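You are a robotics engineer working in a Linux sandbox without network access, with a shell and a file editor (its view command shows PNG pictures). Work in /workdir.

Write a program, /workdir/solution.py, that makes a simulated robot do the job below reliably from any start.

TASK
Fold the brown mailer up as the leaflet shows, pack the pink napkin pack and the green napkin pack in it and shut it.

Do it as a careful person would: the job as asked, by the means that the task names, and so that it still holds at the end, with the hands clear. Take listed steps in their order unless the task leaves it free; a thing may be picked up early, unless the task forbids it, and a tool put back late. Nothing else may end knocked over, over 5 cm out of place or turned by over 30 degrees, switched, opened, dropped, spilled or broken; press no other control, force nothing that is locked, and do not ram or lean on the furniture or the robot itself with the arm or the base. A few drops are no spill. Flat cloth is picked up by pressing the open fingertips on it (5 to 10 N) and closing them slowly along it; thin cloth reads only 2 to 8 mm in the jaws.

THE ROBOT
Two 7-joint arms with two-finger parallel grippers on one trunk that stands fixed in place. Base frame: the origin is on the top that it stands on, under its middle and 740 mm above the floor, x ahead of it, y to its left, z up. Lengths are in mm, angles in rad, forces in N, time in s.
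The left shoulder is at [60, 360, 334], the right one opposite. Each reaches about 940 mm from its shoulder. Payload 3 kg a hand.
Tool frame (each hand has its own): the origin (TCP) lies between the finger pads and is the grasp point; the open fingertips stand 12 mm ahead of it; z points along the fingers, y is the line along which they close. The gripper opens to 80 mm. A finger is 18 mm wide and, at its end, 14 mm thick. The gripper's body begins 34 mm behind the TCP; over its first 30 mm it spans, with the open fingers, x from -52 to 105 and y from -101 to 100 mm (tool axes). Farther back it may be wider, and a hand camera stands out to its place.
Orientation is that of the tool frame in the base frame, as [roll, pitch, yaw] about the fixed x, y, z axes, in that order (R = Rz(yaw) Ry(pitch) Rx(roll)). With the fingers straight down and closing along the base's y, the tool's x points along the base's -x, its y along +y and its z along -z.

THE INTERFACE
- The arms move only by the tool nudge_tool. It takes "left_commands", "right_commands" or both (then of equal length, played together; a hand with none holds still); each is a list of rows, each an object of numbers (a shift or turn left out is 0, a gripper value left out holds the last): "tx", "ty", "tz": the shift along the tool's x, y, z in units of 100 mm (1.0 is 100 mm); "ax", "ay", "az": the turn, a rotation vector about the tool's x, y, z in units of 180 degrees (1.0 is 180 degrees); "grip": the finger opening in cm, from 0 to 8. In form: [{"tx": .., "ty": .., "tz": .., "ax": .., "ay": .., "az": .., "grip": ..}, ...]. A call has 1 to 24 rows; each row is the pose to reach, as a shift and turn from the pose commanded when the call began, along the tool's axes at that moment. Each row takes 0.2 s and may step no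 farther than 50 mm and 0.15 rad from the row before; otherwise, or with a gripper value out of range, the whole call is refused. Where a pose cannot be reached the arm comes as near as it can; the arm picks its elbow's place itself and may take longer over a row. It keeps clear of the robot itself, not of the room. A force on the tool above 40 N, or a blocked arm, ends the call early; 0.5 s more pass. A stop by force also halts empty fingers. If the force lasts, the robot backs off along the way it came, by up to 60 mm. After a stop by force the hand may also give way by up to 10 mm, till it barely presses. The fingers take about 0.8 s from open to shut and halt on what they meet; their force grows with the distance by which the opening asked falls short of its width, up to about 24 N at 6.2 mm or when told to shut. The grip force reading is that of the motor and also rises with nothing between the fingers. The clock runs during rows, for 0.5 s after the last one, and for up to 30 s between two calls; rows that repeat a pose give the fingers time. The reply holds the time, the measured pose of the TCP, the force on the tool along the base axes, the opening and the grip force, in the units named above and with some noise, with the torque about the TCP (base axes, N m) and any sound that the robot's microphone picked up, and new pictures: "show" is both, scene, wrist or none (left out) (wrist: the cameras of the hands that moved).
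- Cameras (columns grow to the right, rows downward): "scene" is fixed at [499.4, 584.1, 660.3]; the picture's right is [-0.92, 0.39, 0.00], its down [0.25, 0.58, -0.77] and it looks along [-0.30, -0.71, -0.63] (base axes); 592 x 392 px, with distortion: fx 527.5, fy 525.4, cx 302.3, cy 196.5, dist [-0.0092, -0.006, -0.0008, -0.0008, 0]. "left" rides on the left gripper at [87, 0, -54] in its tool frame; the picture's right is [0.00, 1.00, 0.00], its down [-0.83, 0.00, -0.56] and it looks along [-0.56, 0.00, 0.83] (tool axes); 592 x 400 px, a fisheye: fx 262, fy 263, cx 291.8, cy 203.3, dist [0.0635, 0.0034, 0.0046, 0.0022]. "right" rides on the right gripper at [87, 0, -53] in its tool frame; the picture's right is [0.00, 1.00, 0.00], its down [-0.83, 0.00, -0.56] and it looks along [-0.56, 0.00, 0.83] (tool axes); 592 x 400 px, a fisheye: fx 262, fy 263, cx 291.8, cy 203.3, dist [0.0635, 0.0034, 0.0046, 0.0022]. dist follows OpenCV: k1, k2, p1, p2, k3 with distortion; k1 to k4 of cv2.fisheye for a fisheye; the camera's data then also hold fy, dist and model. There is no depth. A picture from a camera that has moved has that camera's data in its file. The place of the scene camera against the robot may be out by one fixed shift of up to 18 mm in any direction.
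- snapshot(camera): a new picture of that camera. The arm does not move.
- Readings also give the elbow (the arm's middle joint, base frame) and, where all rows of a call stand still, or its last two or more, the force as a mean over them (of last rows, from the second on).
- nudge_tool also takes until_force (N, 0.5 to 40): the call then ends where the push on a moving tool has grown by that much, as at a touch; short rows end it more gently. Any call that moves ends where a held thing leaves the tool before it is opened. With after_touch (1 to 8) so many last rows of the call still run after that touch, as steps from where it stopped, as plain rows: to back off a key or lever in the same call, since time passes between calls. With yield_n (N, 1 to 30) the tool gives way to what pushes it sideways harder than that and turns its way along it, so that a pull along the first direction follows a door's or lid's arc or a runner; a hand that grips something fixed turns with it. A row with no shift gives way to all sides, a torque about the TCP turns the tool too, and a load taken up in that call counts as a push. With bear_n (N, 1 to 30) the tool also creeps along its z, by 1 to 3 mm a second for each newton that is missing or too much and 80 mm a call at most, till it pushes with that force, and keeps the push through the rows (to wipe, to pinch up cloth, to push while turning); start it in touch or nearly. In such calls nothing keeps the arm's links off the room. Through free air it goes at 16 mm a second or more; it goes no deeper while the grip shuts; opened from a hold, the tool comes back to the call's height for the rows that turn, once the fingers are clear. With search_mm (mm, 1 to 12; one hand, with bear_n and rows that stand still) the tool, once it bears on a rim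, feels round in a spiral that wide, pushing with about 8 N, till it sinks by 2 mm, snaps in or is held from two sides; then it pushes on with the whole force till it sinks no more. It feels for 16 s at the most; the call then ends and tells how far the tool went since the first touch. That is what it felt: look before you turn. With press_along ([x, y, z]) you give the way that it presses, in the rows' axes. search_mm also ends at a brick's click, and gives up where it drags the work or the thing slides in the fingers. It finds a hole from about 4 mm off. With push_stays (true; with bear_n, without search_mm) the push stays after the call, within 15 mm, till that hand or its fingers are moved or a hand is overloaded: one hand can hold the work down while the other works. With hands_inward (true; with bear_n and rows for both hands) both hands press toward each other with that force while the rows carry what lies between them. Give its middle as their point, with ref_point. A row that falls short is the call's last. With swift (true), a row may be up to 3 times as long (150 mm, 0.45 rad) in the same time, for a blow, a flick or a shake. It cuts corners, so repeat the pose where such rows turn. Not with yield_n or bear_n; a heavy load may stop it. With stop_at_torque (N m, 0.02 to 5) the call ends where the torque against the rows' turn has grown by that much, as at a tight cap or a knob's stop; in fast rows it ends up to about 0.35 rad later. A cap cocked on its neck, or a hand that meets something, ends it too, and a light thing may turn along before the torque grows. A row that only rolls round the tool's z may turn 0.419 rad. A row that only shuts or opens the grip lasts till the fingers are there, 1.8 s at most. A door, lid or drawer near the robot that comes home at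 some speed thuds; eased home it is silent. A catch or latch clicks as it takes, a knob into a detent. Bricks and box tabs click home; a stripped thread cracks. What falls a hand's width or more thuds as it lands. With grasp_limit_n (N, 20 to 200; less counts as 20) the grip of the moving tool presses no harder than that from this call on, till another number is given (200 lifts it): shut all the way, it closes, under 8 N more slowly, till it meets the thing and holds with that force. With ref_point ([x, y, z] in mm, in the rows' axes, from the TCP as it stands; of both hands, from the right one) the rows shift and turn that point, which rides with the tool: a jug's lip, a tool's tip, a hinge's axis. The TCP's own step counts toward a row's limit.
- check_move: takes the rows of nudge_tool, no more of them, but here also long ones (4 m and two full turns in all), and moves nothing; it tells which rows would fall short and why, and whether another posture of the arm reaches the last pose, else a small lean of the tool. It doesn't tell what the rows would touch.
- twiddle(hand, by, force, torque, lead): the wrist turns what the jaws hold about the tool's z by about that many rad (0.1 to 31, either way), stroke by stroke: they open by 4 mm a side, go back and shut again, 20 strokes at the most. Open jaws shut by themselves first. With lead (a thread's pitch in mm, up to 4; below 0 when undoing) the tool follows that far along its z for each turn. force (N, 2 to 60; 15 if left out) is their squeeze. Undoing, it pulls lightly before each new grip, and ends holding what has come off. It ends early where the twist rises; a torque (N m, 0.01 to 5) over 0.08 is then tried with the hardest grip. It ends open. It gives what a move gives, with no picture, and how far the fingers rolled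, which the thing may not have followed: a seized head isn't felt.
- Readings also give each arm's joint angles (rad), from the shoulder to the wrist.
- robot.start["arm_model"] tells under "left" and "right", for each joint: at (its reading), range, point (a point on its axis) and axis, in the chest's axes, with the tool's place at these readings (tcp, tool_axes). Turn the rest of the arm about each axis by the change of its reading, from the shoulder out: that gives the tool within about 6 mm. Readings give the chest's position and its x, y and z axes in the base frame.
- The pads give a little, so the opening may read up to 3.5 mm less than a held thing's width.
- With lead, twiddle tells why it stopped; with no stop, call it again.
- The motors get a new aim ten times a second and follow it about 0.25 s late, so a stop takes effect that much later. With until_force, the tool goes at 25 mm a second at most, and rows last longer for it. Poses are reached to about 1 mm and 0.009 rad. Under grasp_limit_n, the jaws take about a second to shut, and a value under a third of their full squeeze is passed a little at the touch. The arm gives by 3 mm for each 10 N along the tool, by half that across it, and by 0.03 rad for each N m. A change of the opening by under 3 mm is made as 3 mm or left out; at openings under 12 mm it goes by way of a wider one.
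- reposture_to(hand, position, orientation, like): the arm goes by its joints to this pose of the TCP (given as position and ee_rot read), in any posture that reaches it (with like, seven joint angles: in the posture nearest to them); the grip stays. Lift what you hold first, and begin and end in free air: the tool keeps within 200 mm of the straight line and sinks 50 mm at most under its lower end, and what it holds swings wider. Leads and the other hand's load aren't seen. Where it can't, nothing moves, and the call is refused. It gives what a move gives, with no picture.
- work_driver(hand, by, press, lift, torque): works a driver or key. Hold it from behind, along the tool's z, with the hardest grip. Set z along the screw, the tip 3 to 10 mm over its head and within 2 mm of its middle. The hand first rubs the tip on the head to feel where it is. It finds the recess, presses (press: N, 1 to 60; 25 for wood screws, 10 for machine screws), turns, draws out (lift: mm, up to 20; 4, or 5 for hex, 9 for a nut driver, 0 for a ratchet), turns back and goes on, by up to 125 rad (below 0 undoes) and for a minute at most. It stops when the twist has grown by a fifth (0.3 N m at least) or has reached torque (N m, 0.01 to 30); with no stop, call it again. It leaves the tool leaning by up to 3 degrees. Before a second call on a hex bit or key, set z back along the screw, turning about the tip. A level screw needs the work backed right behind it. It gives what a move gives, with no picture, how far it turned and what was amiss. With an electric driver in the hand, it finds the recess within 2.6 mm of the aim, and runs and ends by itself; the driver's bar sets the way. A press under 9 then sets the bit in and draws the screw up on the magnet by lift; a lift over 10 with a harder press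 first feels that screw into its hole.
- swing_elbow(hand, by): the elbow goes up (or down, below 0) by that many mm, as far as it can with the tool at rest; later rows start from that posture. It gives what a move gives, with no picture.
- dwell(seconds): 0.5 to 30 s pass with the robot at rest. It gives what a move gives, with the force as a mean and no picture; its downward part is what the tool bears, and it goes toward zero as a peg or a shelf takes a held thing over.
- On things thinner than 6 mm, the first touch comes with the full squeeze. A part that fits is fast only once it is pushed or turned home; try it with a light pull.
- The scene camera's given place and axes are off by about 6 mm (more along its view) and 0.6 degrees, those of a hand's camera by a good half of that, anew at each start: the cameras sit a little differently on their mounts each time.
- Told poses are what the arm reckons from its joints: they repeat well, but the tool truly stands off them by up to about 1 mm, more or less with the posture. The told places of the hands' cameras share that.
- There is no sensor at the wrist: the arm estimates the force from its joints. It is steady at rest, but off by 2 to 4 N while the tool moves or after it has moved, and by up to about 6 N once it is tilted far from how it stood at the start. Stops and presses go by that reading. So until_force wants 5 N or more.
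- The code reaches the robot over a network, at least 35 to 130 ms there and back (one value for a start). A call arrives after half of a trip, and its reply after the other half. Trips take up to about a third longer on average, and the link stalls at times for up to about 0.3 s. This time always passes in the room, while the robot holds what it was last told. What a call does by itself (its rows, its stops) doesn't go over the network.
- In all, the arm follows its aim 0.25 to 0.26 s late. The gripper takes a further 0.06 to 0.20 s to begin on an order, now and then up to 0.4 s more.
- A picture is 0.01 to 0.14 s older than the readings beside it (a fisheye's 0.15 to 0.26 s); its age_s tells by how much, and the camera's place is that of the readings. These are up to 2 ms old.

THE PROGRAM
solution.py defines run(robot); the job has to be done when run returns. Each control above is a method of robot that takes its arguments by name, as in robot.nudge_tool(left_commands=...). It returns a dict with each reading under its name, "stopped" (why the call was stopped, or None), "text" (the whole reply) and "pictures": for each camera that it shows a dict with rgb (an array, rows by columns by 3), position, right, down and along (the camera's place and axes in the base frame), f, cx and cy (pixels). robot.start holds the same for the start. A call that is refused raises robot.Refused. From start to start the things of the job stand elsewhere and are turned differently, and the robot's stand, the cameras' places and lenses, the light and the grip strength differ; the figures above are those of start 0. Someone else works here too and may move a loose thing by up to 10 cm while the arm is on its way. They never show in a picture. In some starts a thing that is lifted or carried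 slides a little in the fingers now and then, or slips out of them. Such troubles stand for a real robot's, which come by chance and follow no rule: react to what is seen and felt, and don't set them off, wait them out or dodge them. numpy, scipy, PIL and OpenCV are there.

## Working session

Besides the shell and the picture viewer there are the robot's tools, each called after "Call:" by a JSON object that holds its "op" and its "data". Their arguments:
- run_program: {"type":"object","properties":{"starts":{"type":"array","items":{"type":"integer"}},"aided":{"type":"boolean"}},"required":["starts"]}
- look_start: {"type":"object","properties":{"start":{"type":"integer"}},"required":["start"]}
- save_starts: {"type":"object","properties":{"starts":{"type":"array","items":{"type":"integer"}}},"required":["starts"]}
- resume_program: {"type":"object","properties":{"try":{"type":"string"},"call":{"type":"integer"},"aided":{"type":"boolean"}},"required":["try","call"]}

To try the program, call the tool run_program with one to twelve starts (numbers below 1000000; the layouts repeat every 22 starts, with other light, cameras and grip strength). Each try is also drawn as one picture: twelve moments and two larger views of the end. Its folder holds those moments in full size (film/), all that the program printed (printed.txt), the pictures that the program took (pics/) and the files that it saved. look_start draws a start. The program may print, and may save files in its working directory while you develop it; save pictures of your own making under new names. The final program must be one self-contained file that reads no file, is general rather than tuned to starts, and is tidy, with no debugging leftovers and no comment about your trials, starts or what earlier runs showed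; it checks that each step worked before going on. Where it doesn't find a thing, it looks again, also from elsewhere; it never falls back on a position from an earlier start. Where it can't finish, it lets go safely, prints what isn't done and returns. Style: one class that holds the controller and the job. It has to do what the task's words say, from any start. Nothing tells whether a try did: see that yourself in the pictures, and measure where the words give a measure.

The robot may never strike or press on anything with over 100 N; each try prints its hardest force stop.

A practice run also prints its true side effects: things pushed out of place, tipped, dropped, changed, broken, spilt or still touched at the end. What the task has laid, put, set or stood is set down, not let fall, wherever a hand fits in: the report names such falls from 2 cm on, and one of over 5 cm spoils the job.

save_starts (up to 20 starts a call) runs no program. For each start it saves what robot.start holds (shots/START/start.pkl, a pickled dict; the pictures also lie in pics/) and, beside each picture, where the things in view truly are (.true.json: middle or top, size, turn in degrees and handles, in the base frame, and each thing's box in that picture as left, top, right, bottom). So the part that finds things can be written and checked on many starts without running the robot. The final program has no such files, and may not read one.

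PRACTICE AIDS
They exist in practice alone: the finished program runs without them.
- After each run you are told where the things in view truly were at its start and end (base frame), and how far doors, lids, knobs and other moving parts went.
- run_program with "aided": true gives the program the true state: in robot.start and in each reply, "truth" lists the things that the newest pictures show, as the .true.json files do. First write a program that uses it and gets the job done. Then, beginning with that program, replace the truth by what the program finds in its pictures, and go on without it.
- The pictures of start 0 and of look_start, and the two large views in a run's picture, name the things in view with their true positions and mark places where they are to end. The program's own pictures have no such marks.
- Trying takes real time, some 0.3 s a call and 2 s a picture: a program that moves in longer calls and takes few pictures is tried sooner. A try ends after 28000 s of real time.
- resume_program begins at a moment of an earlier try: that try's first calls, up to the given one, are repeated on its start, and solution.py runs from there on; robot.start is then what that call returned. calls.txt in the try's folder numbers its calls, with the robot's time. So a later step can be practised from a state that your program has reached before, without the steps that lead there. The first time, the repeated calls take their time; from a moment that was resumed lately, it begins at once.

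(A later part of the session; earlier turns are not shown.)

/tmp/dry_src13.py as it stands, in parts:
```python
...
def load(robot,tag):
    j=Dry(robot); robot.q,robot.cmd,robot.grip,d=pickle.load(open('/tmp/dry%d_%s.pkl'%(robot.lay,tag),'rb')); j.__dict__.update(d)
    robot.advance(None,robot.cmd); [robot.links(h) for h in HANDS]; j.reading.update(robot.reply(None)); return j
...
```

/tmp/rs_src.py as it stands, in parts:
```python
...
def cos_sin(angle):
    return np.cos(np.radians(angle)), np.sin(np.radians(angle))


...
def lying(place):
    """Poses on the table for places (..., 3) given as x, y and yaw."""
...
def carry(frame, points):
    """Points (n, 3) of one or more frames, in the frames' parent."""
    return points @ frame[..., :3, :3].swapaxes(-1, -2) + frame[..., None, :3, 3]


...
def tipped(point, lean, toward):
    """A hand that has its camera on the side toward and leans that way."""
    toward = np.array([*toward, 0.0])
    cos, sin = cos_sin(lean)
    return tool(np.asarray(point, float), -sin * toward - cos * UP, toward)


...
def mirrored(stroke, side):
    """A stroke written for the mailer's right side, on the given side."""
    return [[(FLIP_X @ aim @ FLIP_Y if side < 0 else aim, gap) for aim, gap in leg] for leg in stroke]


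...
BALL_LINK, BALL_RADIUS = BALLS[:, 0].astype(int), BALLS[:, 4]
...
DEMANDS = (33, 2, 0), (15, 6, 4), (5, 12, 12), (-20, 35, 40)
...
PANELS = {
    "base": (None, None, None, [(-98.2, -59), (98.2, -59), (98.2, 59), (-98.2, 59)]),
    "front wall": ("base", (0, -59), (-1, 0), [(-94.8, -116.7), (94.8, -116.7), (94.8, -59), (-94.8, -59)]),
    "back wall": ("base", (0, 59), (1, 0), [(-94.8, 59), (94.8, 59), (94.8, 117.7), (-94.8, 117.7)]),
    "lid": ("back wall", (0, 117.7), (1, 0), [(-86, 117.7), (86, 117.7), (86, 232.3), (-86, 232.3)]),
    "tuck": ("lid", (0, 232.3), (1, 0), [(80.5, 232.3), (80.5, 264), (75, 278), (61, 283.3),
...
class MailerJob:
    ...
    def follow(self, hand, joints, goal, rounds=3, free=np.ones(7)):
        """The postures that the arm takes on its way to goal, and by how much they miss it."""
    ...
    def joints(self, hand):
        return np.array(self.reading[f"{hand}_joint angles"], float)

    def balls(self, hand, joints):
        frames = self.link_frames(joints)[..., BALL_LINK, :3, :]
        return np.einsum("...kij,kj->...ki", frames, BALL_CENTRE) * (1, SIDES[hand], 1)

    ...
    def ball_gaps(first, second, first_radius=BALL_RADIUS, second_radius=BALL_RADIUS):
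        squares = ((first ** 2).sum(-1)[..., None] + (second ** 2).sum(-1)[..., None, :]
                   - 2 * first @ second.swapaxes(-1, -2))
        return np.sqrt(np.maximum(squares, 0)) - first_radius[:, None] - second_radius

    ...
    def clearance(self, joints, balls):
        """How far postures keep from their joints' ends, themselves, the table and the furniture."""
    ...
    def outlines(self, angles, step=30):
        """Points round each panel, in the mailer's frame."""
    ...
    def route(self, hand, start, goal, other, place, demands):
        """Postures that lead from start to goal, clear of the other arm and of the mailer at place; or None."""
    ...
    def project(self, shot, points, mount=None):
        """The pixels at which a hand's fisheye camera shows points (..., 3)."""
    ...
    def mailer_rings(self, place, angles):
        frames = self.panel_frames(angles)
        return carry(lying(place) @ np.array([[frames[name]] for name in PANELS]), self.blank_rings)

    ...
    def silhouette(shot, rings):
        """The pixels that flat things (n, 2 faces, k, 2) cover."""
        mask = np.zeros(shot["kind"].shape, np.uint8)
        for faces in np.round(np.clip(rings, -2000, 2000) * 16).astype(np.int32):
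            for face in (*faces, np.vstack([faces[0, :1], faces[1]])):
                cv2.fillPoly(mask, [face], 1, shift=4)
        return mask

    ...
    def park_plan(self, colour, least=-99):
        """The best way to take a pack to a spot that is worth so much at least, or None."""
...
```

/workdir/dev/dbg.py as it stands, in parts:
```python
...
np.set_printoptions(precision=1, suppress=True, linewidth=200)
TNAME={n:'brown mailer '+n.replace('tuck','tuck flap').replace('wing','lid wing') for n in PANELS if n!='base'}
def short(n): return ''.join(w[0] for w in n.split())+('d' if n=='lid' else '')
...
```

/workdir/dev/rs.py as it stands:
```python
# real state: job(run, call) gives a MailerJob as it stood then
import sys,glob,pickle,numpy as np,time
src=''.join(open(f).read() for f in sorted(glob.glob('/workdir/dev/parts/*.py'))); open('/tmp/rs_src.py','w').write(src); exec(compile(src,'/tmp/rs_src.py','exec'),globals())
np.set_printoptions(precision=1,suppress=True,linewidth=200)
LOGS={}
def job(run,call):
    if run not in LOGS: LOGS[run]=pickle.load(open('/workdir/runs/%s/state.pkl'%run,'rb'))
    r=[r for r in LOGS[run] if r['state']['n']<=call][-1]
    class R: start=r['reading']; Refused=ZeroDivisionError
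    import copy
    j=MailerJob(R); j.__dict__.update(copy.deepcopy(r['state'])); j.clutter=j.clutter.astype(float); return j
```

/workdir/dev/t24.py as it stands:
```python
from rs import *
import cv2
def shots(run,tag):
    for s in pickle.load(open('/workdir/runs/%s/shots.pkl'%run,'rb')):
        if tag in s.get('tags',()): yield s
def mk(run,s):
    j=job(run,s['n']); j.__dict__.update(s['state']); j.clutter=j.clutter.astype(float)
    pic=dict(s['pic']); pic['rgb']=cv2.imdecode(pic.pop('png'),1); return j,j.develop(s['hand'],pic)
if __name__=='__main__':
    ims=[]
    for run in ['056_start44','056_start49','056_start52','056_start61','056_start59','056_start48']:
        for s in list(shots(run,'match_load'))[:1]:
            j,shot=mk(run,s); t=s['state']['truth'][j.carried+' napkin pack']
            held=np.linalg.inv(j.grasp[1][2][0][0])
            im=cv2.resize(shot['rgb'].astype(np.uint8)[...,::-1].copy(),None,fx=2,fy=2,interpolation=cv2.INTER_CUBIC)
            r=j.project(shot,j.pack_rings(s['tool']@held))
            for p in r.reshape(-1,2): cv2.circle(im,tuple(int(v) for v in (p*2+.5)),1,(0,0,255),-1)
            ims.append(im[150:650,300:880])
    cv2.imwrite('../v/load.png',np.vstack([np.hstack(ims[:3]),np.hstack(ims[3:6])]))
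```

```bash
cd /workdir/dev; sed -n '67,72p' ../runs/061_start53/calls.txt; grep -c . ../runs/061_start53/printed.txt; grep -h "take_posture" ../runs/061_*/log.txt ../runs/056*/log.txt | head -20; cat > t27.py <<'E'
from rs import *
np.set_printoptions(precision=2)
j=job('061_start53',58); j2=job('061_start53',68)
hand,stroke,joints,(spot,q)=j.park_plan('pink'); print(hand,joints,spot,q)
n=j2.route('left',j2.joints('left'),q,j2.joints('right'),j2.place,DEMANDS[:3]); print(n)
for p in np.linspace(n[0],n[1],6):
    b=j.balls('left',p); g=j.ball_gaps(b,j.balls('right',j2.joints('right'))); print(p,g.min(),np.unravel_index(g.argmin(),g.shape),j.clearance(p,b),b[-3])
E
python3 t27.py
```

```text
67 113.7 s nudge_tool
68 115.5 s nudge_tool
69 117.7 s nudge_tool
70 118.5 s nudge_tool
71 119.3 s nudge_tool
72 120.0 s nudge_tool
5
69 take_posture M+0-0+0  |l F-0,2,-1 w50.8
left [0.62 0.74 0.67 1.86 0.   0.65 1.59] [ 280. -340.   90.] [ 0.55  0.85  0.7   1.82 -0.9   0.34 -2.94]
[[ 0.64  0.73  0.65  1.85  0.04  0.65  1.57]
 [ 0.55  0.85  0.7   1.82 -0.9   0.34 -2.94]]
[0.64 0.73 0.65 1.85 0.04 0.65 1.57] 42.84558447939446 (np.int64(21), np.int64(7)) 139.67931615476877 [ 229.31 -269.34  117.17]
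[ 0.63  0.76  0.66  1.85 -0.15  0.59  0.67] 53.547257864837945 (np.int64(21), np.int64(7)) 145.5507953740843 [ 247.27 -275.38  112.9 ]
[ 0.61  0.78  0.67  1.84 -0.34  0.53 -0.23] 67.50194593105775 (np.int64(21), np.int64(7)) 151.64537211321573 [ 261.74 -282.83  111.43]
[ 0.59  0.8   0.68  1.83 -0.52  0.46 -1.13] 79.20079361624681 (np.int64(24), np.int64(7)) 153.175098415754 [ 272.17 -290.94  112.15]
[ 0.57  0.83  0.69  1.83 -0.71  0.4  -2.04] 54.63868164311981 (np.int64(27), np.int64(7)) 153.0592063830812 [ 278.27 -298.85  114.42]
[ 0.55  0.85  0.7   1.82 -0.9   0.34 -2.94] 65.49934168559099 (np.int64(27), np.int64(7)) 156.15510275977542 [ 280.   -305.7   117.51]
```

```bash
cd /workdir/runs; grep -n "==\|Setback\|prepared" 061_start46/log.txt | cut -c1-250 | head -50
```

```text
6:== laying the green pack aside: call 36 t53 cpu5
20:== laying the pink pack aside: call 58 t96 cpu8
34:== raising the front wall: call 77 t132 cpu9
42:prepared right side left [325.2  23.3  97.6] hold [0] cpu3 gap 32
54:== raising the back wall: call 120 t223 cpu13
64:prepared left side left [289.3  19.6 -82.5] hold [0] cpu6 gap 23
80:== folding the ears: call 174 t368 cpu20
90:prepared left side left [321.7   0.9 -52.1] hold [0] cpu4 gap 24
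112:prepared left side right [303.8  -1.4  84. ] hold [0] cpu6 gap 20
118:Setback (folding the ears): the right hand was stopped in row 3 (right hand): the force on the tool passed its limit at 40 N (the readings are from after the stop); the commanded pose is now the measured one.
132:prepared left side right [274.3 -20.1  69.9] hold [0] cpu7 gap 20
145:prepared left side right [273.  -21.8  70.2] hold [0] cpu0 gap 20
158:prepared left side right [271.4 -23.   70.8] hold [0] cpu0 gap 20
180:prepared right side left [304.2 -21.3 176.6] hold [1] cpu10 gap 22
202:prepared left side right [303.9 -19.9  57.8] hold [0] cpu6 gap 25
219:== rolling the side walls: call 481 t989 cpu87
229:prepared left side right [288.    0.2  43.8] hold [0] cpu5 gap 25
251:prepared right side right [292.5   1.3 -45.4] hold [1] cpu9 gap 31
261:Setback (rolling the side walls): the right hand was stopped in row 12 (right hand): the force on the tool passed its limit at 44 N (the readings are from after the stop); the commanded pose is now the measured one.
276:prepared right side right [320.1  20.2 -58.7] hold [1] cpu12 gap 29
287:Setback (rolling the side walls): the right hand was stopped in row 7 (right hand): the force on the tool passed its limit at 41 N (the readings are from after the stop); the commanded pose is now the measured one.
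302:prepared right side right [350.   -0.3 -72.1] hold [1] cpu11 gap 21
313:Setback (rolling the side walls): the right hand was stopped in row 6 (left hand): the force on the tool passed its limit at 40 N (the readings are from after the stop); the commanded pose is now the measured one.
328:prepared right side right [304.9 -18.7 -70.5] hold [1] cpu7 gap 31
334:Setback (rolling the side walls): the left hand was stopped in row 4 (left hand): the force on the tool passed its limit at 40 N (the readings are from after the stop); the commanded pose is now the measured one.
347:prepared right side right [289.8 -39.9 -39.2] hold [3] cpu11 gap 21
357:Setback (rolling the side walls): the right hand was stopped in row 7 (right hand): the force on the tool passed its limit at 47 N (the readings are from after the stop); the commanded pose is now the measured one.
373:prepared right side right [275.5   0.6  -7.7] hold [3] cpu13 gap 22
383:Setback (rolling the side walls): the right hand was stopped in row 7 (right hand): the force on the tool passed its limit at 45 N (the readings are from after the stop); the commanded pose is now the measured one.
402:prepared right side right [289.6  40.5 -36.4] hold [1] cpu11 gap 29
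414:Setback (rolling the side walls): the right hand was stopped in row 7 (right hand): the force on the tool passed its limit at 41 N (the readings are from after the stop); the commanded pose is now the measured one.
429:prepared right side right [290.4 100.5 -34.7] hold [3] cpu16 gap 20
439:Setback (rolling the side walls): the right hand was stopped in row 7 (right hand): the force on the tool passed its limit at 41 N (the readings are from after the stop); the commanded pose is now the measured one.
446:== end: call 886 t1893 cpu195
```

```bash
cd /workdir/runs; sed -n '104,275p' 061_start46/log.txt | cut -c1-150 | grep -v "leave_hold\|posture"
```

```text
  223 glance [-2.3  0.6  0.1] 0.001 0.000 true [-1.3 -1.  -0.4]
224 take_hold M-0-2-0  |r F-0,-0,1 w71.7
225 close M-2-0-0 fw=90 bw=81 |r F1,-0,0 w2.4
226 grip M-2-0-0  |r F1,-0,0 w2.7
228 haul M-10-16+136  |r F1,0,1 w2.4
237 find[0.023, 0.012] [303.8  -1.4  84. ] err [ 0.5 -1.1  0. ] lfe=84+4 
prepared left side right [303.8  -1.4  84. ] hold [0] cpu6 gap 20
  241 glance [ 1.3  0.3 -0.3] 0.008 0.008 true [1.2 0.4 0. ]
242 take_hold M+0-1+0  |r F1,-0,1 w71.4
243 close M-2+1+0 fw=90 bw=80 |r F1,-1,2 w2.7
244 grip M-3+1+0  |r F-1,-1,1 w2.7 e2
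245 steadied M-2-0+0 tilt1  |r F2,-2,1 w2.7
Setback (folding the ears): the right hand was stopped in row 3 (right hand): the force on the tool passed its limit at 40 N (the readings are from af
260 find[0.018, 0.01] [303.2  -3.6  84.5] err [ 0.7 -0.8 -0.5] lfe=84+4 
haul right [303.2  -3.6  84.5] [289.1 -11.8  77. ] [275.  -20.   69.5]
  270 glance [1.1 0.9 0. ] 0.002 0.001 true [ 0.8  0.6 -0.5]
271 take_hold M+1-1-1  |r F-0,0,2 w71.7
272 close M-0+0+0 fw=90 |r F-1,-1,1 w2.7
273 grip M+1+0-1  |r F-1,-1,2 w2.7
274 haul M-19+26-15  |r F-1,-1,5 w2.7
285 find[0.027, 0.014] [274.3 -20.1  69.9] err [ 0.3 -0.6 -0.9] lfe=84+4 
prepared left side right [274.3 -20.1  69.9] hold [0] cpu7 gap 20
  289 glance [ 1.5 -0.4 -0.3] 0.008 0.007 true [ 0.7  0.1 -0.9]
290 take_hold M+0-1-1  |r F1,-0,1 w71.7
291 close M-2-0+0 fw=90 |r F1,0,1 w2.7
292 grip M-2+1+0  |r F1,0,0 w2.7
293 steadied M-2+1+0  |r F-3,1,18 w2.7 e4
299 fold M-2+1+0  |l F-2,-0,0 w0.0
300 fold M-2+1+0 rfe=109 |l F0,-0,1 w0.0
301 fold M-2-0+0 rfe=148 |l F-0,1,2 w0.0
303 away M-2-0+0 rfe=85 |l F-0,-0,-1 w0.0
316 find[0.028, 0.014] [273.  -21.8  70.2] err [ 0.1 -1.  -0.2] lfe=84+4 rfe=85-76 BAD
prepared left side right [273.  -21.8  70.2] hold [0] cpu0 gap 20
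  320 glance [ 1.3  1.3 -0.2] 0.013 0.013 true [ 1.  -0.2 -0.2]
321 take_hold M+0-1-0  |r F0,0,1 w71.7
322 close M-1+1-0 fw=90 |r F2,-0,3 w2.7
323 grip M-1+1-0  |r F2,-1,1 w2.7
324 steadied M-1+1-0  |r F1,0,15 w2.7 e4
330 fold M-1+1-0  |l F1,-1,-0 w0.0
331 fold M-1+1-0 rfe=108 |l F1,-1,1 w0.0
332 fold M-1-0-0 rfe=148 |l F-1,0,0 w0.0
334 away M-1+1-0 rfe=87 |l F-1,-1,-0 w0.0
347 find[0.049, 0.024] [271.4 -23.   70.8] err [ 0.2 -0.6 -0.8] lfe=84+4 rfe=87-77 BAD
prepared left side right [271.4 -23.   70.8] hold [0] cpu0 gap 20
  351 glance [ 1.9  1.5 -0.2] 0.013 0.013 true [ 0.6 -0.  -0.8]
352 take_hold M+0-1-1  |r F1,-0,0 w71.7
353 close M-1+0+0 fw=90 |r F1,-0,3 w2.7
354 grip M-1+0+0  |r F1,-1,1 w2.7
355 steadied M-1+0+0  |r F2,1,14 w2.7 e4
361 fold M-1+0+0  |l F-0,-1,0 w0.0
362 fold M-1+0+0 rfe=108 |l F-1,0,-0 w0.0
363 fold M-1-1+0 rfe=147 |l F-0,-0,1 w0.0
365 away M-1-1+0 rfe=88 |l F-1,-3,-1 w0.0
378 find[0.05, 0.025] [270.9 -23.8  71.1] err [ 0.2 -1.1 -0.1] lfe=84+4 
haul left [270.9 -23.8  71.1] [288.  -21.9 123.6] [305.  -20.  176.1]
  388 glance [ 0.1 -4.3 -0.6] 0.000 0.000 true [ 1.1 -0.2 -0.1]
389 take_hold M+0-1-0  |l F-1,-0,-1 w72.1
390 close M-0-0-0 fw=90 |l F-2,-1,0 w2.7
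391 grip M-0-0-0  |l F-2,-1,-0 w2.7
393 haul M+15-31+105  |l F1,-0,-2 w2.7
402 find[0.0] [304.2 -21.3 176.6] err [-0.8 -0.4 -0.6] lfe=84+4 
prepared right side left [304.2 -21.3 176.6] hold [1] cpu10 gap 22
  405 glance [-0.1  0.8 -0.6] 0.003 0.002 true [ 0.8  0.3 -0.6]
406 take_hold M-1-0-1  |l F-1,-1,-1 w71.7
407 close M+0-0+0 fw=90 |l F0,-1,-1 w2.7
408 grip M+0-0+0  |l F0,-1,-1 w2.7
409 steadied M-1+1+0  |l F2,-2,9 w2.7 e4
413 fold M-2+1+0  |r F-1,1,1 w79.6
415 fold M-1+1+0 bw=91 lbe=108 |r F-2,2,2 w79.6
416 fold M+0+2+0 bw=85 lbe=147 |r F-3,-0,2 w79.6
418 away M-1+1+0 bw=77 lbe=82 |r F-1,2,1 w79.6
427 find[0.0] [304.8 -22.6 177.3] err [-0.1 -0.6 -0.3] lfe=84+4 lbe=82+4 
haul right [304.8 -22.6 177.3] [304.9 -21.3 297.3] [305.  -20.  417.3]
  436 glance [ 4.6 -0.7  0.3] 0.004 0.000 true [ 0.2  0.6 -0.3]
437 take_hold M-0-1-0  |r F-0,0,1 w71.7
438 close M-1-1-0 fw=90 |r F-1,-0,2 w2.4
439 grip M-1-1-0  |r F-1,-0,2 w2.4
442 haul M-0-3-120  |r F-0,2,-0 w2.7
451 find[0.023, 0.011] [303.9 -19.9  57.8] err [-0.1 -0.2 -0.8] lfe=84+4 lbe=82+4 
prepared left side right [303.9 -19.9  57.8] hold [0] cpu6 gap 25
  455 glance [2.6 1.8 0. ] 0.002 0.000 true [ 0.1 -0.1 -0.8]
456 take_hold M-0-0-1  |r F1,-0,1 w71.7
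457 close M-1+0+0 fw=90 |r F2,-1,3 w2.7
458 grip M-1+0+0  |r F2,-1,2 w2.7
459 steadied M-1+0+0  |r F-2,-1,17 w2.7 e4
464 fold M-1+0+0  |l F0,-1,-1 w59.5
   TEXT 465 the left forearm leant on something, up to 9 N
   TEXT 466 the left forearm leant on something, up to 12 N
466 fold M-6+1+1 tilt1 low=2 rfe=92 rbe=94 rw=35 |l F7,7,4 w59.5 e4
   TEXT 467 the left forearm leant on something, up to 15 N
467 fold M-6+2+2 bw=72 rfe=88 rbe=131 rw=77 |l F3,-1,-2 w59.5
469 away M-3+0+0 rbe=76 rw=44 |l F-2,-2,-2 w59.5
481 find[0.03, 0.012] [302.  -21.2  58.2] err [-0.2 -1.2 -0.2] lfe=84+4 lbe=82+4 rbe=76+3 
== rolling the side walls: call 481 t989 cpu87
haul right [302.  -21.2  58.2] [296.  -10.6  50.7] [290.    0.   43.2]
  484 glance [2.3 0.8 0.1] 0.007 0.005 true [ 1.  -0.8 -0.2]
485 take_hold M-0-1-0  |r F-1,-1,1 w71.7
486 close M-1+0-0 fw=90 low=0 |r F-0,-1,2 w2.7
487 grip M-1+0-0  |r F-0,-1,2 w2.7
488 haul M+10+22-15 bw=79 |r F-0,-2,0 w2.4
493 find[0.0] [288.    0.2  43.8] err [-0.1 -1.6 -0.8] lfe=84+4 lbe=82+4 rbe=76+3 
prepared left side right [288.    0.2  43.8] hold [0] cpu5 gap 25
  498 glance [3.4 1.  0. ] 0.002 0.000 true [ 1.  -1.2 -0.8]
499 take_hold M-0-2-1  |r F1,0,2 w71.7
500 close M-2-0+0 fw=90 |r F2,0,1 w2.7
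501 grip M-2-0+0  |r F1,-0,1 w2.7
502 steadied M-2-0+0  |r F3,-2,16 w2.7 e4
505 fold M-2-0+0  |l F-0,-2,-2 w53.7
506 fold M-2+1+0 row=45 rwt=8 riw=7 |l F2,-2,-1 w53.7
507 fold M-2+1+0 rbe=82 row=63 |l F2,-0,1 w53.7
509 away M-2+1+0 row=33 rwt=1 riw=1 |l F0,-2,-2 w53.7
519 find[0.0] [285.5   0.3  44.3] err [-0.5 -1.3 -0.3] lfe=84+4 lbe=82+4 rbe=76+3 
haul right [285.5   0.3  44.3] [287.7   0.1  -0.7] [290.    0.  -45.7]
  523 glance [ 3.5  0.6 -0.2] 0.004 0.001 true [ 0.5 -1.3 -0.3]
524 take_hold M-1-1-0  |r F-0,-0,2 w71.7
525 close M-1+0-0 fw=90 |r F1,-2,2 w2.7
526 grip M-1+0-0  |r F0,-2,1 w2.7
528 haul M+4-3-90  |r F1,-1,1 w2.7
533 find[0.0] [292.5   1.3 -45.4] err [-0.9 -1.3 -0.6] lfe=84+4 lbe=82+4 rbe=76+4 
prepared right side right [292.5   1.3 -45.4] hold [1] cpu9 gap 31
  543 glance [-2.6 -1.4  0.5] 0.015 0.003 true [-1.5 -0.3 -0.6]
544 take_hold M-1-1-1  |l F1,-0,-1 w71.7
545 close M-2+2+0 fw=90 |l F2,-1,0 w2.7
546 grip M-2+2+0  |l F1,0,-0 w2.7
547 steadied M-2+2+0  |l F-0,4,16 w2.7 e4
551 roll M-3+2+0  |r F2,1,1 w0.0
552 lift M-3+2+0 rfe=89 rbe=88 row=86 rwt=4 riw=3 rw=78 |r F4,1,1 w0.0
553 fold M-3+2+0 bw=69 rwt=53 riw=41 rw=63 |r F-2,1,5 w70.0
554 down M-0+4+0 row=89 rwt=25 riw=99 rw=58 |r F0,-0,8 w56.1
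Setback (rolling the side walls): the right hand was stopped in row 12 (right hand): the force on the tool passed its limit at 44 N (the readings are 
555 free M-1+3+0 rfe=87 rbe=76 row=51 rwt=27 riw=53 |r F1,1,0 w79.9
556 rise M-1+3+0  |r F1,0,-0 w79.9 e2
571 find[0.001] [293.4   4.  -44.6] err [-0.3 -0.2 -0.4] ld=8+4 lfe=84+4 lbe=81+4 rbe=76+8 row=50+9 rwt=27-16 riw=53-54 rw=57-4 BAD
haul left [293.4   4.  -44.6] [306.7  12.  -52.1] [320.   20.  -59.6]
  574 glance [-2.6  0.1 -0.4] 0.046 0.046 true [-0.4  0.  -0.4]
575 take_hold M-0-0-0  |l F0,-0,-0 w71.7
576 close M+0+0+1 fw=90 riw=52 |l F0,-0,-0 w2.7
577 grip M+0+0+1  |l F0,-0,-0 w2.7
578 haul M+8+31-14 row=49 |l F2,0,-1 w2.7
584 find[0.008] [320.1  20.2 -58.7] err [ 0.6  0.7 -0.3] lfe=84+4 lbe=81+4 rbe=76+8 row=49+44 rwt=27-16 riw=51-52 rw=57-3 BAD
```

```bash
cd /workdir/runs; grep -h "leant" 061*/log.txt 056*/log.txt | wc -l; for f in 061*/log.txt; do grep -A1 "leant" $f | grep -v "^--" | cut -c1-110 | sed "s/^/${f:9:2} /" ; done | head -40; cd ../dev; cat > t28.py <<'E'
from t24 import *
import sys
def show(run,ns,out='a'):
    ims=[]
    for s in pickle.load(open('/workdir/runs/%s/shots.pkl'%run,'rb')):
        if s['n'] in ns:
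            j,shot=mk(run,s); T=s['state']['truth']; im=shot['rgb'].astype(np.uint8)[...,::-1].copy()
            kind=np.array([(0,0,0),(160,110,60),(200,220,200),(255,255,255),(30,90,160),(180,120,255),(0,200,0)],np.uint8)[shot['kind']]
            if 'brown mailer' in T:
                m=T['brown mailer']; A={n:T[t]['now'] if t in T else j.angles[n] for n in PANELS for t in ['brown mailer '+n.replace('tuck','tuck flap').replace('wing','lid wing')]}
                mask=j.silhouette(shot,j.project(shot,j.mailer_rings([*m['centre'][:2],m['yaw']],A)))
                cv2.drawContours(kind,cv2.findContours(mask,cv2.RETR_LIST,cv2.CHAIN_APPROX_NONE)[0],-1,(0,0,255),1)
            ims.append(np.hstack([im,kind]))
    cv2.imwrite('../v/%s.png'%out,np.vstack(ims))
if __name__=='__main__':
    if len(sys.argv)==2: print([(s['n'],s['tags'][1]) for s in pickle.load(open('/workdir/runs/%s/shots.pkl'%sys.argv[1],'rb'))])
    else: show(sys.argv[1],list(map(int,sys.argv[2:])))
E
python3 t28.py 061_start46 | tr ')' '\n' | grep "(3[01]" | tr '\n' ' '
```

```text
13
46    TEXT 465 the left forearm leant on something, up to 9 N
46    TEXT 466 the left forearm leant on something, up to 12 N
46 466 fold M-6+1+1 tilt1 low=2 rfe=92 rbe=94 rw=35 |l F7,7,4 w59.5 e4
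46    TEXT 467 the left forearm leant on something, up to 15 N
46 467 fold M-6+2+2 bw=72 rfe=88 rbe=131 rw=77 |l F3,-1,-2 w59.5
54    TEXT 294 the right forearm leant on something, up to 10 N
54 295 fold M+2+0+0 lbe=105 |r F-4,3,-0 w79.7
54    TEXT 354 the left forearm leant on something, up to 7 N
54 355 fold M-0+1-0 rbe=108 |l F0,3,1 w79.4
57    TEXT 351 the left forearm leant on something, up to 8 N
57 352 fold M+1+0+0 bw=91 rbe=110 |l F-0,1,1 w79.8
62    TEXT 255 the right forearm leant on something, up to 6 N
62 255 fold M-3+1+0 bw=87 rbe=148 |r F-1,-2,1 w79.7
62    TEXT 256 the right forearm leant on something, up to 6 N
62    TEXT 257 the right forearm leant on something, up to 6 N
62 257 away M-2+0+0 rbe=85 |r F-2,1,-1 w79.8
67    TEXT 296 the left forearm leant on something, up to 4 N
67 296 fold M-2+0+1 bw=91 rbe=104 |l F4,1,0 w79.8
67    TEXT 495 the left forearm leant on something, up to 5 N
67 495 fold M-3-0+0 row=81 rwt=85 riw=10 |r F0,0,3 w69.5
, (313, 'find_mailer' , (316, 'find_mailer' 
```

```bash
cd /workdir/dev; python3 t28.py 061_start46 313 316
```

```text
(no output)
```

View /workdir/v/a.png

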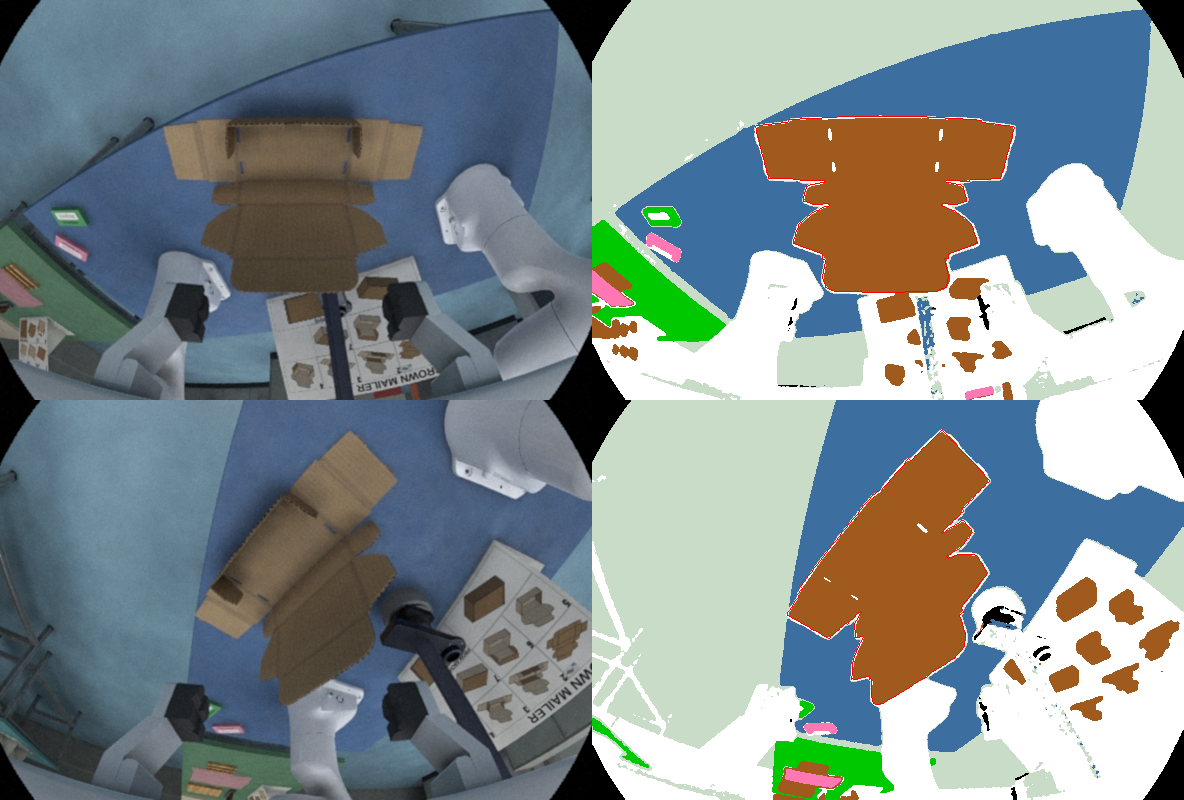

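```bash
cd /workdir/dev; cat > t29.py <<'E'
from rs import *
import sys
J=MailerJob
def swing(hinge, height, widest, lean, gap, L=27, R=39):
    def behind(angle):
        radius=np.interp(angle,(60,90),(R,39))
        cos, sin = cos_sin(angle)
        turned_cos, turned_sin = cos_sin(np.clip(angle, 0, 90))
        out, back = np.array([turned_cos, -turned_sin, 0]), np.array([turned_sin, turned_cos, 0])
        touch = np.array([hinge + radius * cos + 1.5 * sin, 62 - radius * sin + 1.5 * cos, height])
        corner = 8 * np.clip((angle - 90) / 15, 0, 1)
        return tipped(touch + (14 + gap / 2) * back + corner * out, np.interp(angle, (45, 90), (L, lean)), out[:2]), gap
    return [behind(a) for a in range(-25,151,12)]
for run,n,hand in (('061_start46',464,'left'),('061_start54',293,'right'),('061_start57',350,'left'),('061_start62',253,'right'),('061_start67',294,'left')):
    j=job(run,n); side=1 if hand=='left' else -1; M=lying(j.place)
    A=dict(j.angles); A['back wall']=86; P=j.outlines(A,6); pts=carry(M,np.vstack([P[k] for k in ('left wing','right wing','lid','tuck')]))
    print(run,j.place,j.joints(hand))
    for gap,L,R in ((60,27,39),(80,27,39),(80,34,39),(80,34,44)):
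        q=j.joints(hand); o=[]
        for aim,_ in mirrored([swing(94.8,28,150,27,gap,L,R)],side)[0]:
            q=j.follow(hand,q,M@aim,5)[0]; g=j.ball_gaps(j.balls(hand,q),pts,BALL_RADIUS,np.zeros(len(pts))).min(1); o.append('%d:%.0f'%(g.argmin(),g.min()))
        print('  ',gap,L,R,*o)
E
python3 t29.py; grep -n "==\|Setback\|prepared\|no haul" ../runs/061_start60/log.txt | cut -c1-150 | uniq | head -70
```

```text
061_start46 [303.9 -19.9  57.8] [-0.1  0.2  0.8  2.9  1.4  0.3 -2.9]
   60 27 39 32:-1 32:4 30:2 30:0 30:2 35:0 35:-4 35:-4 35:-0 35:7 21:11 20:11 20:7 20:3 20:-1
   80 27 39 32:-1 32:2 32:4 30:3 30:2 30:5 35:5 35:3 35:5 35:10 21:12 21:13 20:10 20:5 20:1
   80 34 39 32:8 32:10 32:13 30:12 30:12 35:14 35:10 35:8 35:9 35:12 21:12 21:13 20:10 20:6 20:1
   80 34 44 32:12 32:14 32:17 30:16 30:16 35:16 35:13 35:12 35:11 35:13 21:12 21:13 20:10 20:6 20:1
061_start54 [243.6 -20.5 149.7] [ 0.1  0.2  0.3  2.9  0.7  0.5 -2.9]
   60 27 39 32:-1 30:4 30:2 30:0 30:2 35:0 35:-4 35:-4 35:0 35:7 20:11 20:14 20:11 20:7 20:3
   80 27 39 32:-1 32:2 32:5 30:3 30:2 30:5 35:5 35:3 35:5 35:10 20:12 20:14 20:11 20:8 20:3
   80 34 39 32:8 32:10 32:13 30:12 30:12 35:13 35:10 35:8 35:9 35:12 20:12 20:14 20:11 20:7 20:3
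   80 34 44 32:12 32:14 32:17 30:16 30:17 35:16 35:13 35:12 35:12 35:13 20:12 20:14 20:11 20:7 20:3
061_start57 [288.6 -40.2  53.9] [ 0.4  0.2  0.3  2.9  1.5  0.4 -2.9]
   60 27 39 32:-0 30:3 30:1 30:0 30:3 35:-1 35:-4 35:-3 35:2 35:9 20:13 20:14 20:11 20:7 20:3
   80 27 39 32:-1 32:2 32:5 30:2 30:3 30:6 35:4 35:3 35:6 35:12 20:15 20:16 20:12 20:8 20:3
   80 34 39 32:8 32:10 32:13 30:12 30:12 35:13 35:10 35:9 35:10 35:13 20:15 20:16 20:12 20:8 20:3
   80 34 44 32:12 32:15 32:17 30:16 30:17 35:15 35:13 35:13 35:13 35:15 20:15 20:16 20:12 20:8 20:3
061_start62 [339.8  -2.  -59. ] [ 0.8  0.6 -0.3  2.   1.   0.8 -2.4]
   60 27 39 22:-38 31:-13 30:2 30:0 30:2 35:0 35:-4 35:-4 35:0 35:7 35:14 35:18 35:17 35:16 35:12
   80 27 39 22:-40 24:-48 30:-23 30:3 30:2 30:5 35:5 35:3 35:5 35:10 35:16 35:18 35:15 35:12 35:9
   80 34 39 22:-40 23:-33 30:-11 28:-18 35:-5 35:13 35:10 35:8 35:9 35:12 35:16 35:18 35:15 35:12 35:9
   80 34 44 22:-40 24:-40 30:-14 28:-19 35:-4 35:16 35:13 35:12 35:12 35:13 35:16 21:15 21:11 21:7 20:4
061_start67 [304.8   0.4  46.4] [ 0.   0.2  0.5  2.9  1.   0.4 -2.8]
   60 27 39 32:-0 30:4 30:1 30:0 30:2 35:-0 35:-4 35:-4 35:1 35:8 20:11 20:13 20:10 20:6 20:2
   80 27 39 32:-1 32:2 32:5 30:2 30:2 30:6 35:5 35:3 35:6 35:11 20:14 20:15 20:11 20:7 20:3
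   80 34 39 32:8 32:10 32:13 30:12 30:12 35:13 35:10 35:8 35:10 35:13 20:14 20:15 20:11 20:7 20:2
   80 34 44 32:12 32:15 32:17 30:16 30:17 35:15 35:13 35:12 35:12 35:14 20:14 20:15 20:11 20:7 20:2
6:== laying the green pack aside: call 36 t53 cpu5
7:== laying the pink pack aside: call 36 t53 cpu5
17:Setback (laying the pink pack aside): the left hand was stopped in row 6 (left hand): the held thing left the tool; the commanded pose is now the m
22:== raising the front wall: call 68 t115 cpu7
30:prepared left side right [201.8  96.2  66. ] hold [1] cpu2 gap 9
42:== raising the back wall: call 121 t216 cpu10
52:prepared left side left [214.5 120.8 -98.5] hold [0] cpu9 gap 18
68:== folding the ears: call 182 t362 cpu20
78:prepared right side left [198.7  41.2  96.5] hold [0] cpu41 gap 20
100:prepared left side right [199.  -38.7  81. ] hold [0] cpu3 gap 20
122:prepared left side right [229.8  22.3  35.4] hold [2] cpu6 gap 28
145:prepared right side left [274.5  -0.9 155.2] hold [2] cpu22 gap 29
159:== rolling the side walls: call 362 t775 cpu93
169:prepared right side left [ 184.5 -142.   140. ] hold [2] cpu12 gap 28
192:prepared left side left [ 261.9  -20.4 -100.6] hold [3] cpu25 gap 10
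219:prepared left side right [198.9 102.3  48.1] hold [1] cpu5 gap 24
258:no haul to [245.   20.  -73.6]
259:Setback (rolling the side walls): there is no place where the arms can do the next step.
261:prepared right side right [201.5  78.2 -58.5] hold [3] cpu27 gap 3
278:Setback (looking): the left arm finds no free way.
282:== packing the pink pack: call 603 t1451 cpu418
283:prepared left side None [199.1  81.  -59.2] hold [] cpu0 gap 14
302:== packing the green pack: call 635 t1507 cpu420
318:no haul to [215.   40.  -59.1]
319:no haul to [ 215.    20.  -164.1]
320:no haul to [ 200.     0.  -179.1]
321:no haul to [ 215.   -20.  -149.1]
322:no haul to [ 215.    40.  -194.1]
323:no haul to [215.   20.  -74.1]
324:no haul to [ 200.    60.  -209.1]
325:no haul to [ 215.    20.  -209.1]
326:Setback (packing the green pack): there is no place where the arms can do the next step.
330:no haul to [215.   40.  -59.1]
331:no haul to [ 215.    20.  -164.1]
332:no haul to [ 200.     0.  -179.1]
333:no haul to [ 215.   -20.  -149.1]
334:no haul to [ 215.    40.  -194.1]
335:no haul to [215.   20.  -74.1]
336:no haul to [ 200.    60.  -209.1]
337:no haul to [ 215.    20.  -209.1]
338:Setback (packing the green pack): there is no place where the arms can do the next step.
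341:no haul to [215.   40.  -59.2]
342:no haul to [ 215.    20.  -164.2]
343:no haul to [ 200.     0.  -179.2]
344:no haul to [ 215.   -20.  -149.2]
345:no haul to [ 215.    40.  -194.2]
346:no haul to [215.   20.  -74.2]
347:no haul to [ 200.    60.  -209.2]
348:no haul to [ 215.    20.  -209.2]
349:Setback (packing the green pack): there is no place where the arms can do the next step.
353:no haul to [215.  40. -59.]
354:no haul to [ 215.   20. -164.]
355:no haul to [ 200.    0. -179.]
356:no haul to [ 215.  -20. -149.]
357:no haul to [ 215.   40. -194.]
358:no haul to [215.  20. -74.]
359:no haul to [ 200.   60. -209.]
360:no haul to [ 215.   20. -209.]
361:Setback (packing the green pack): there is no place where the arms can do the next step.
364:no haul to [215.   40.  -59.1]
365:no haul to [ 215.    20.  -164.1]
366:no haul to [ 200.     0.  -179.1]
367:no haul to [ 215.   -20.  -149.1]
368:no haul to [ 215.    40.  -194.1]
369:no haul to [215.   20.  -74.1]
370:no haul to [ 200.    60.  -209.1]
371:no haul to [ 215.    20.  -209.1]
372:Setback (packing the green pack): there is no place where the arms can do the next step.
377:== end: call 758 t1827 cpu1265
```

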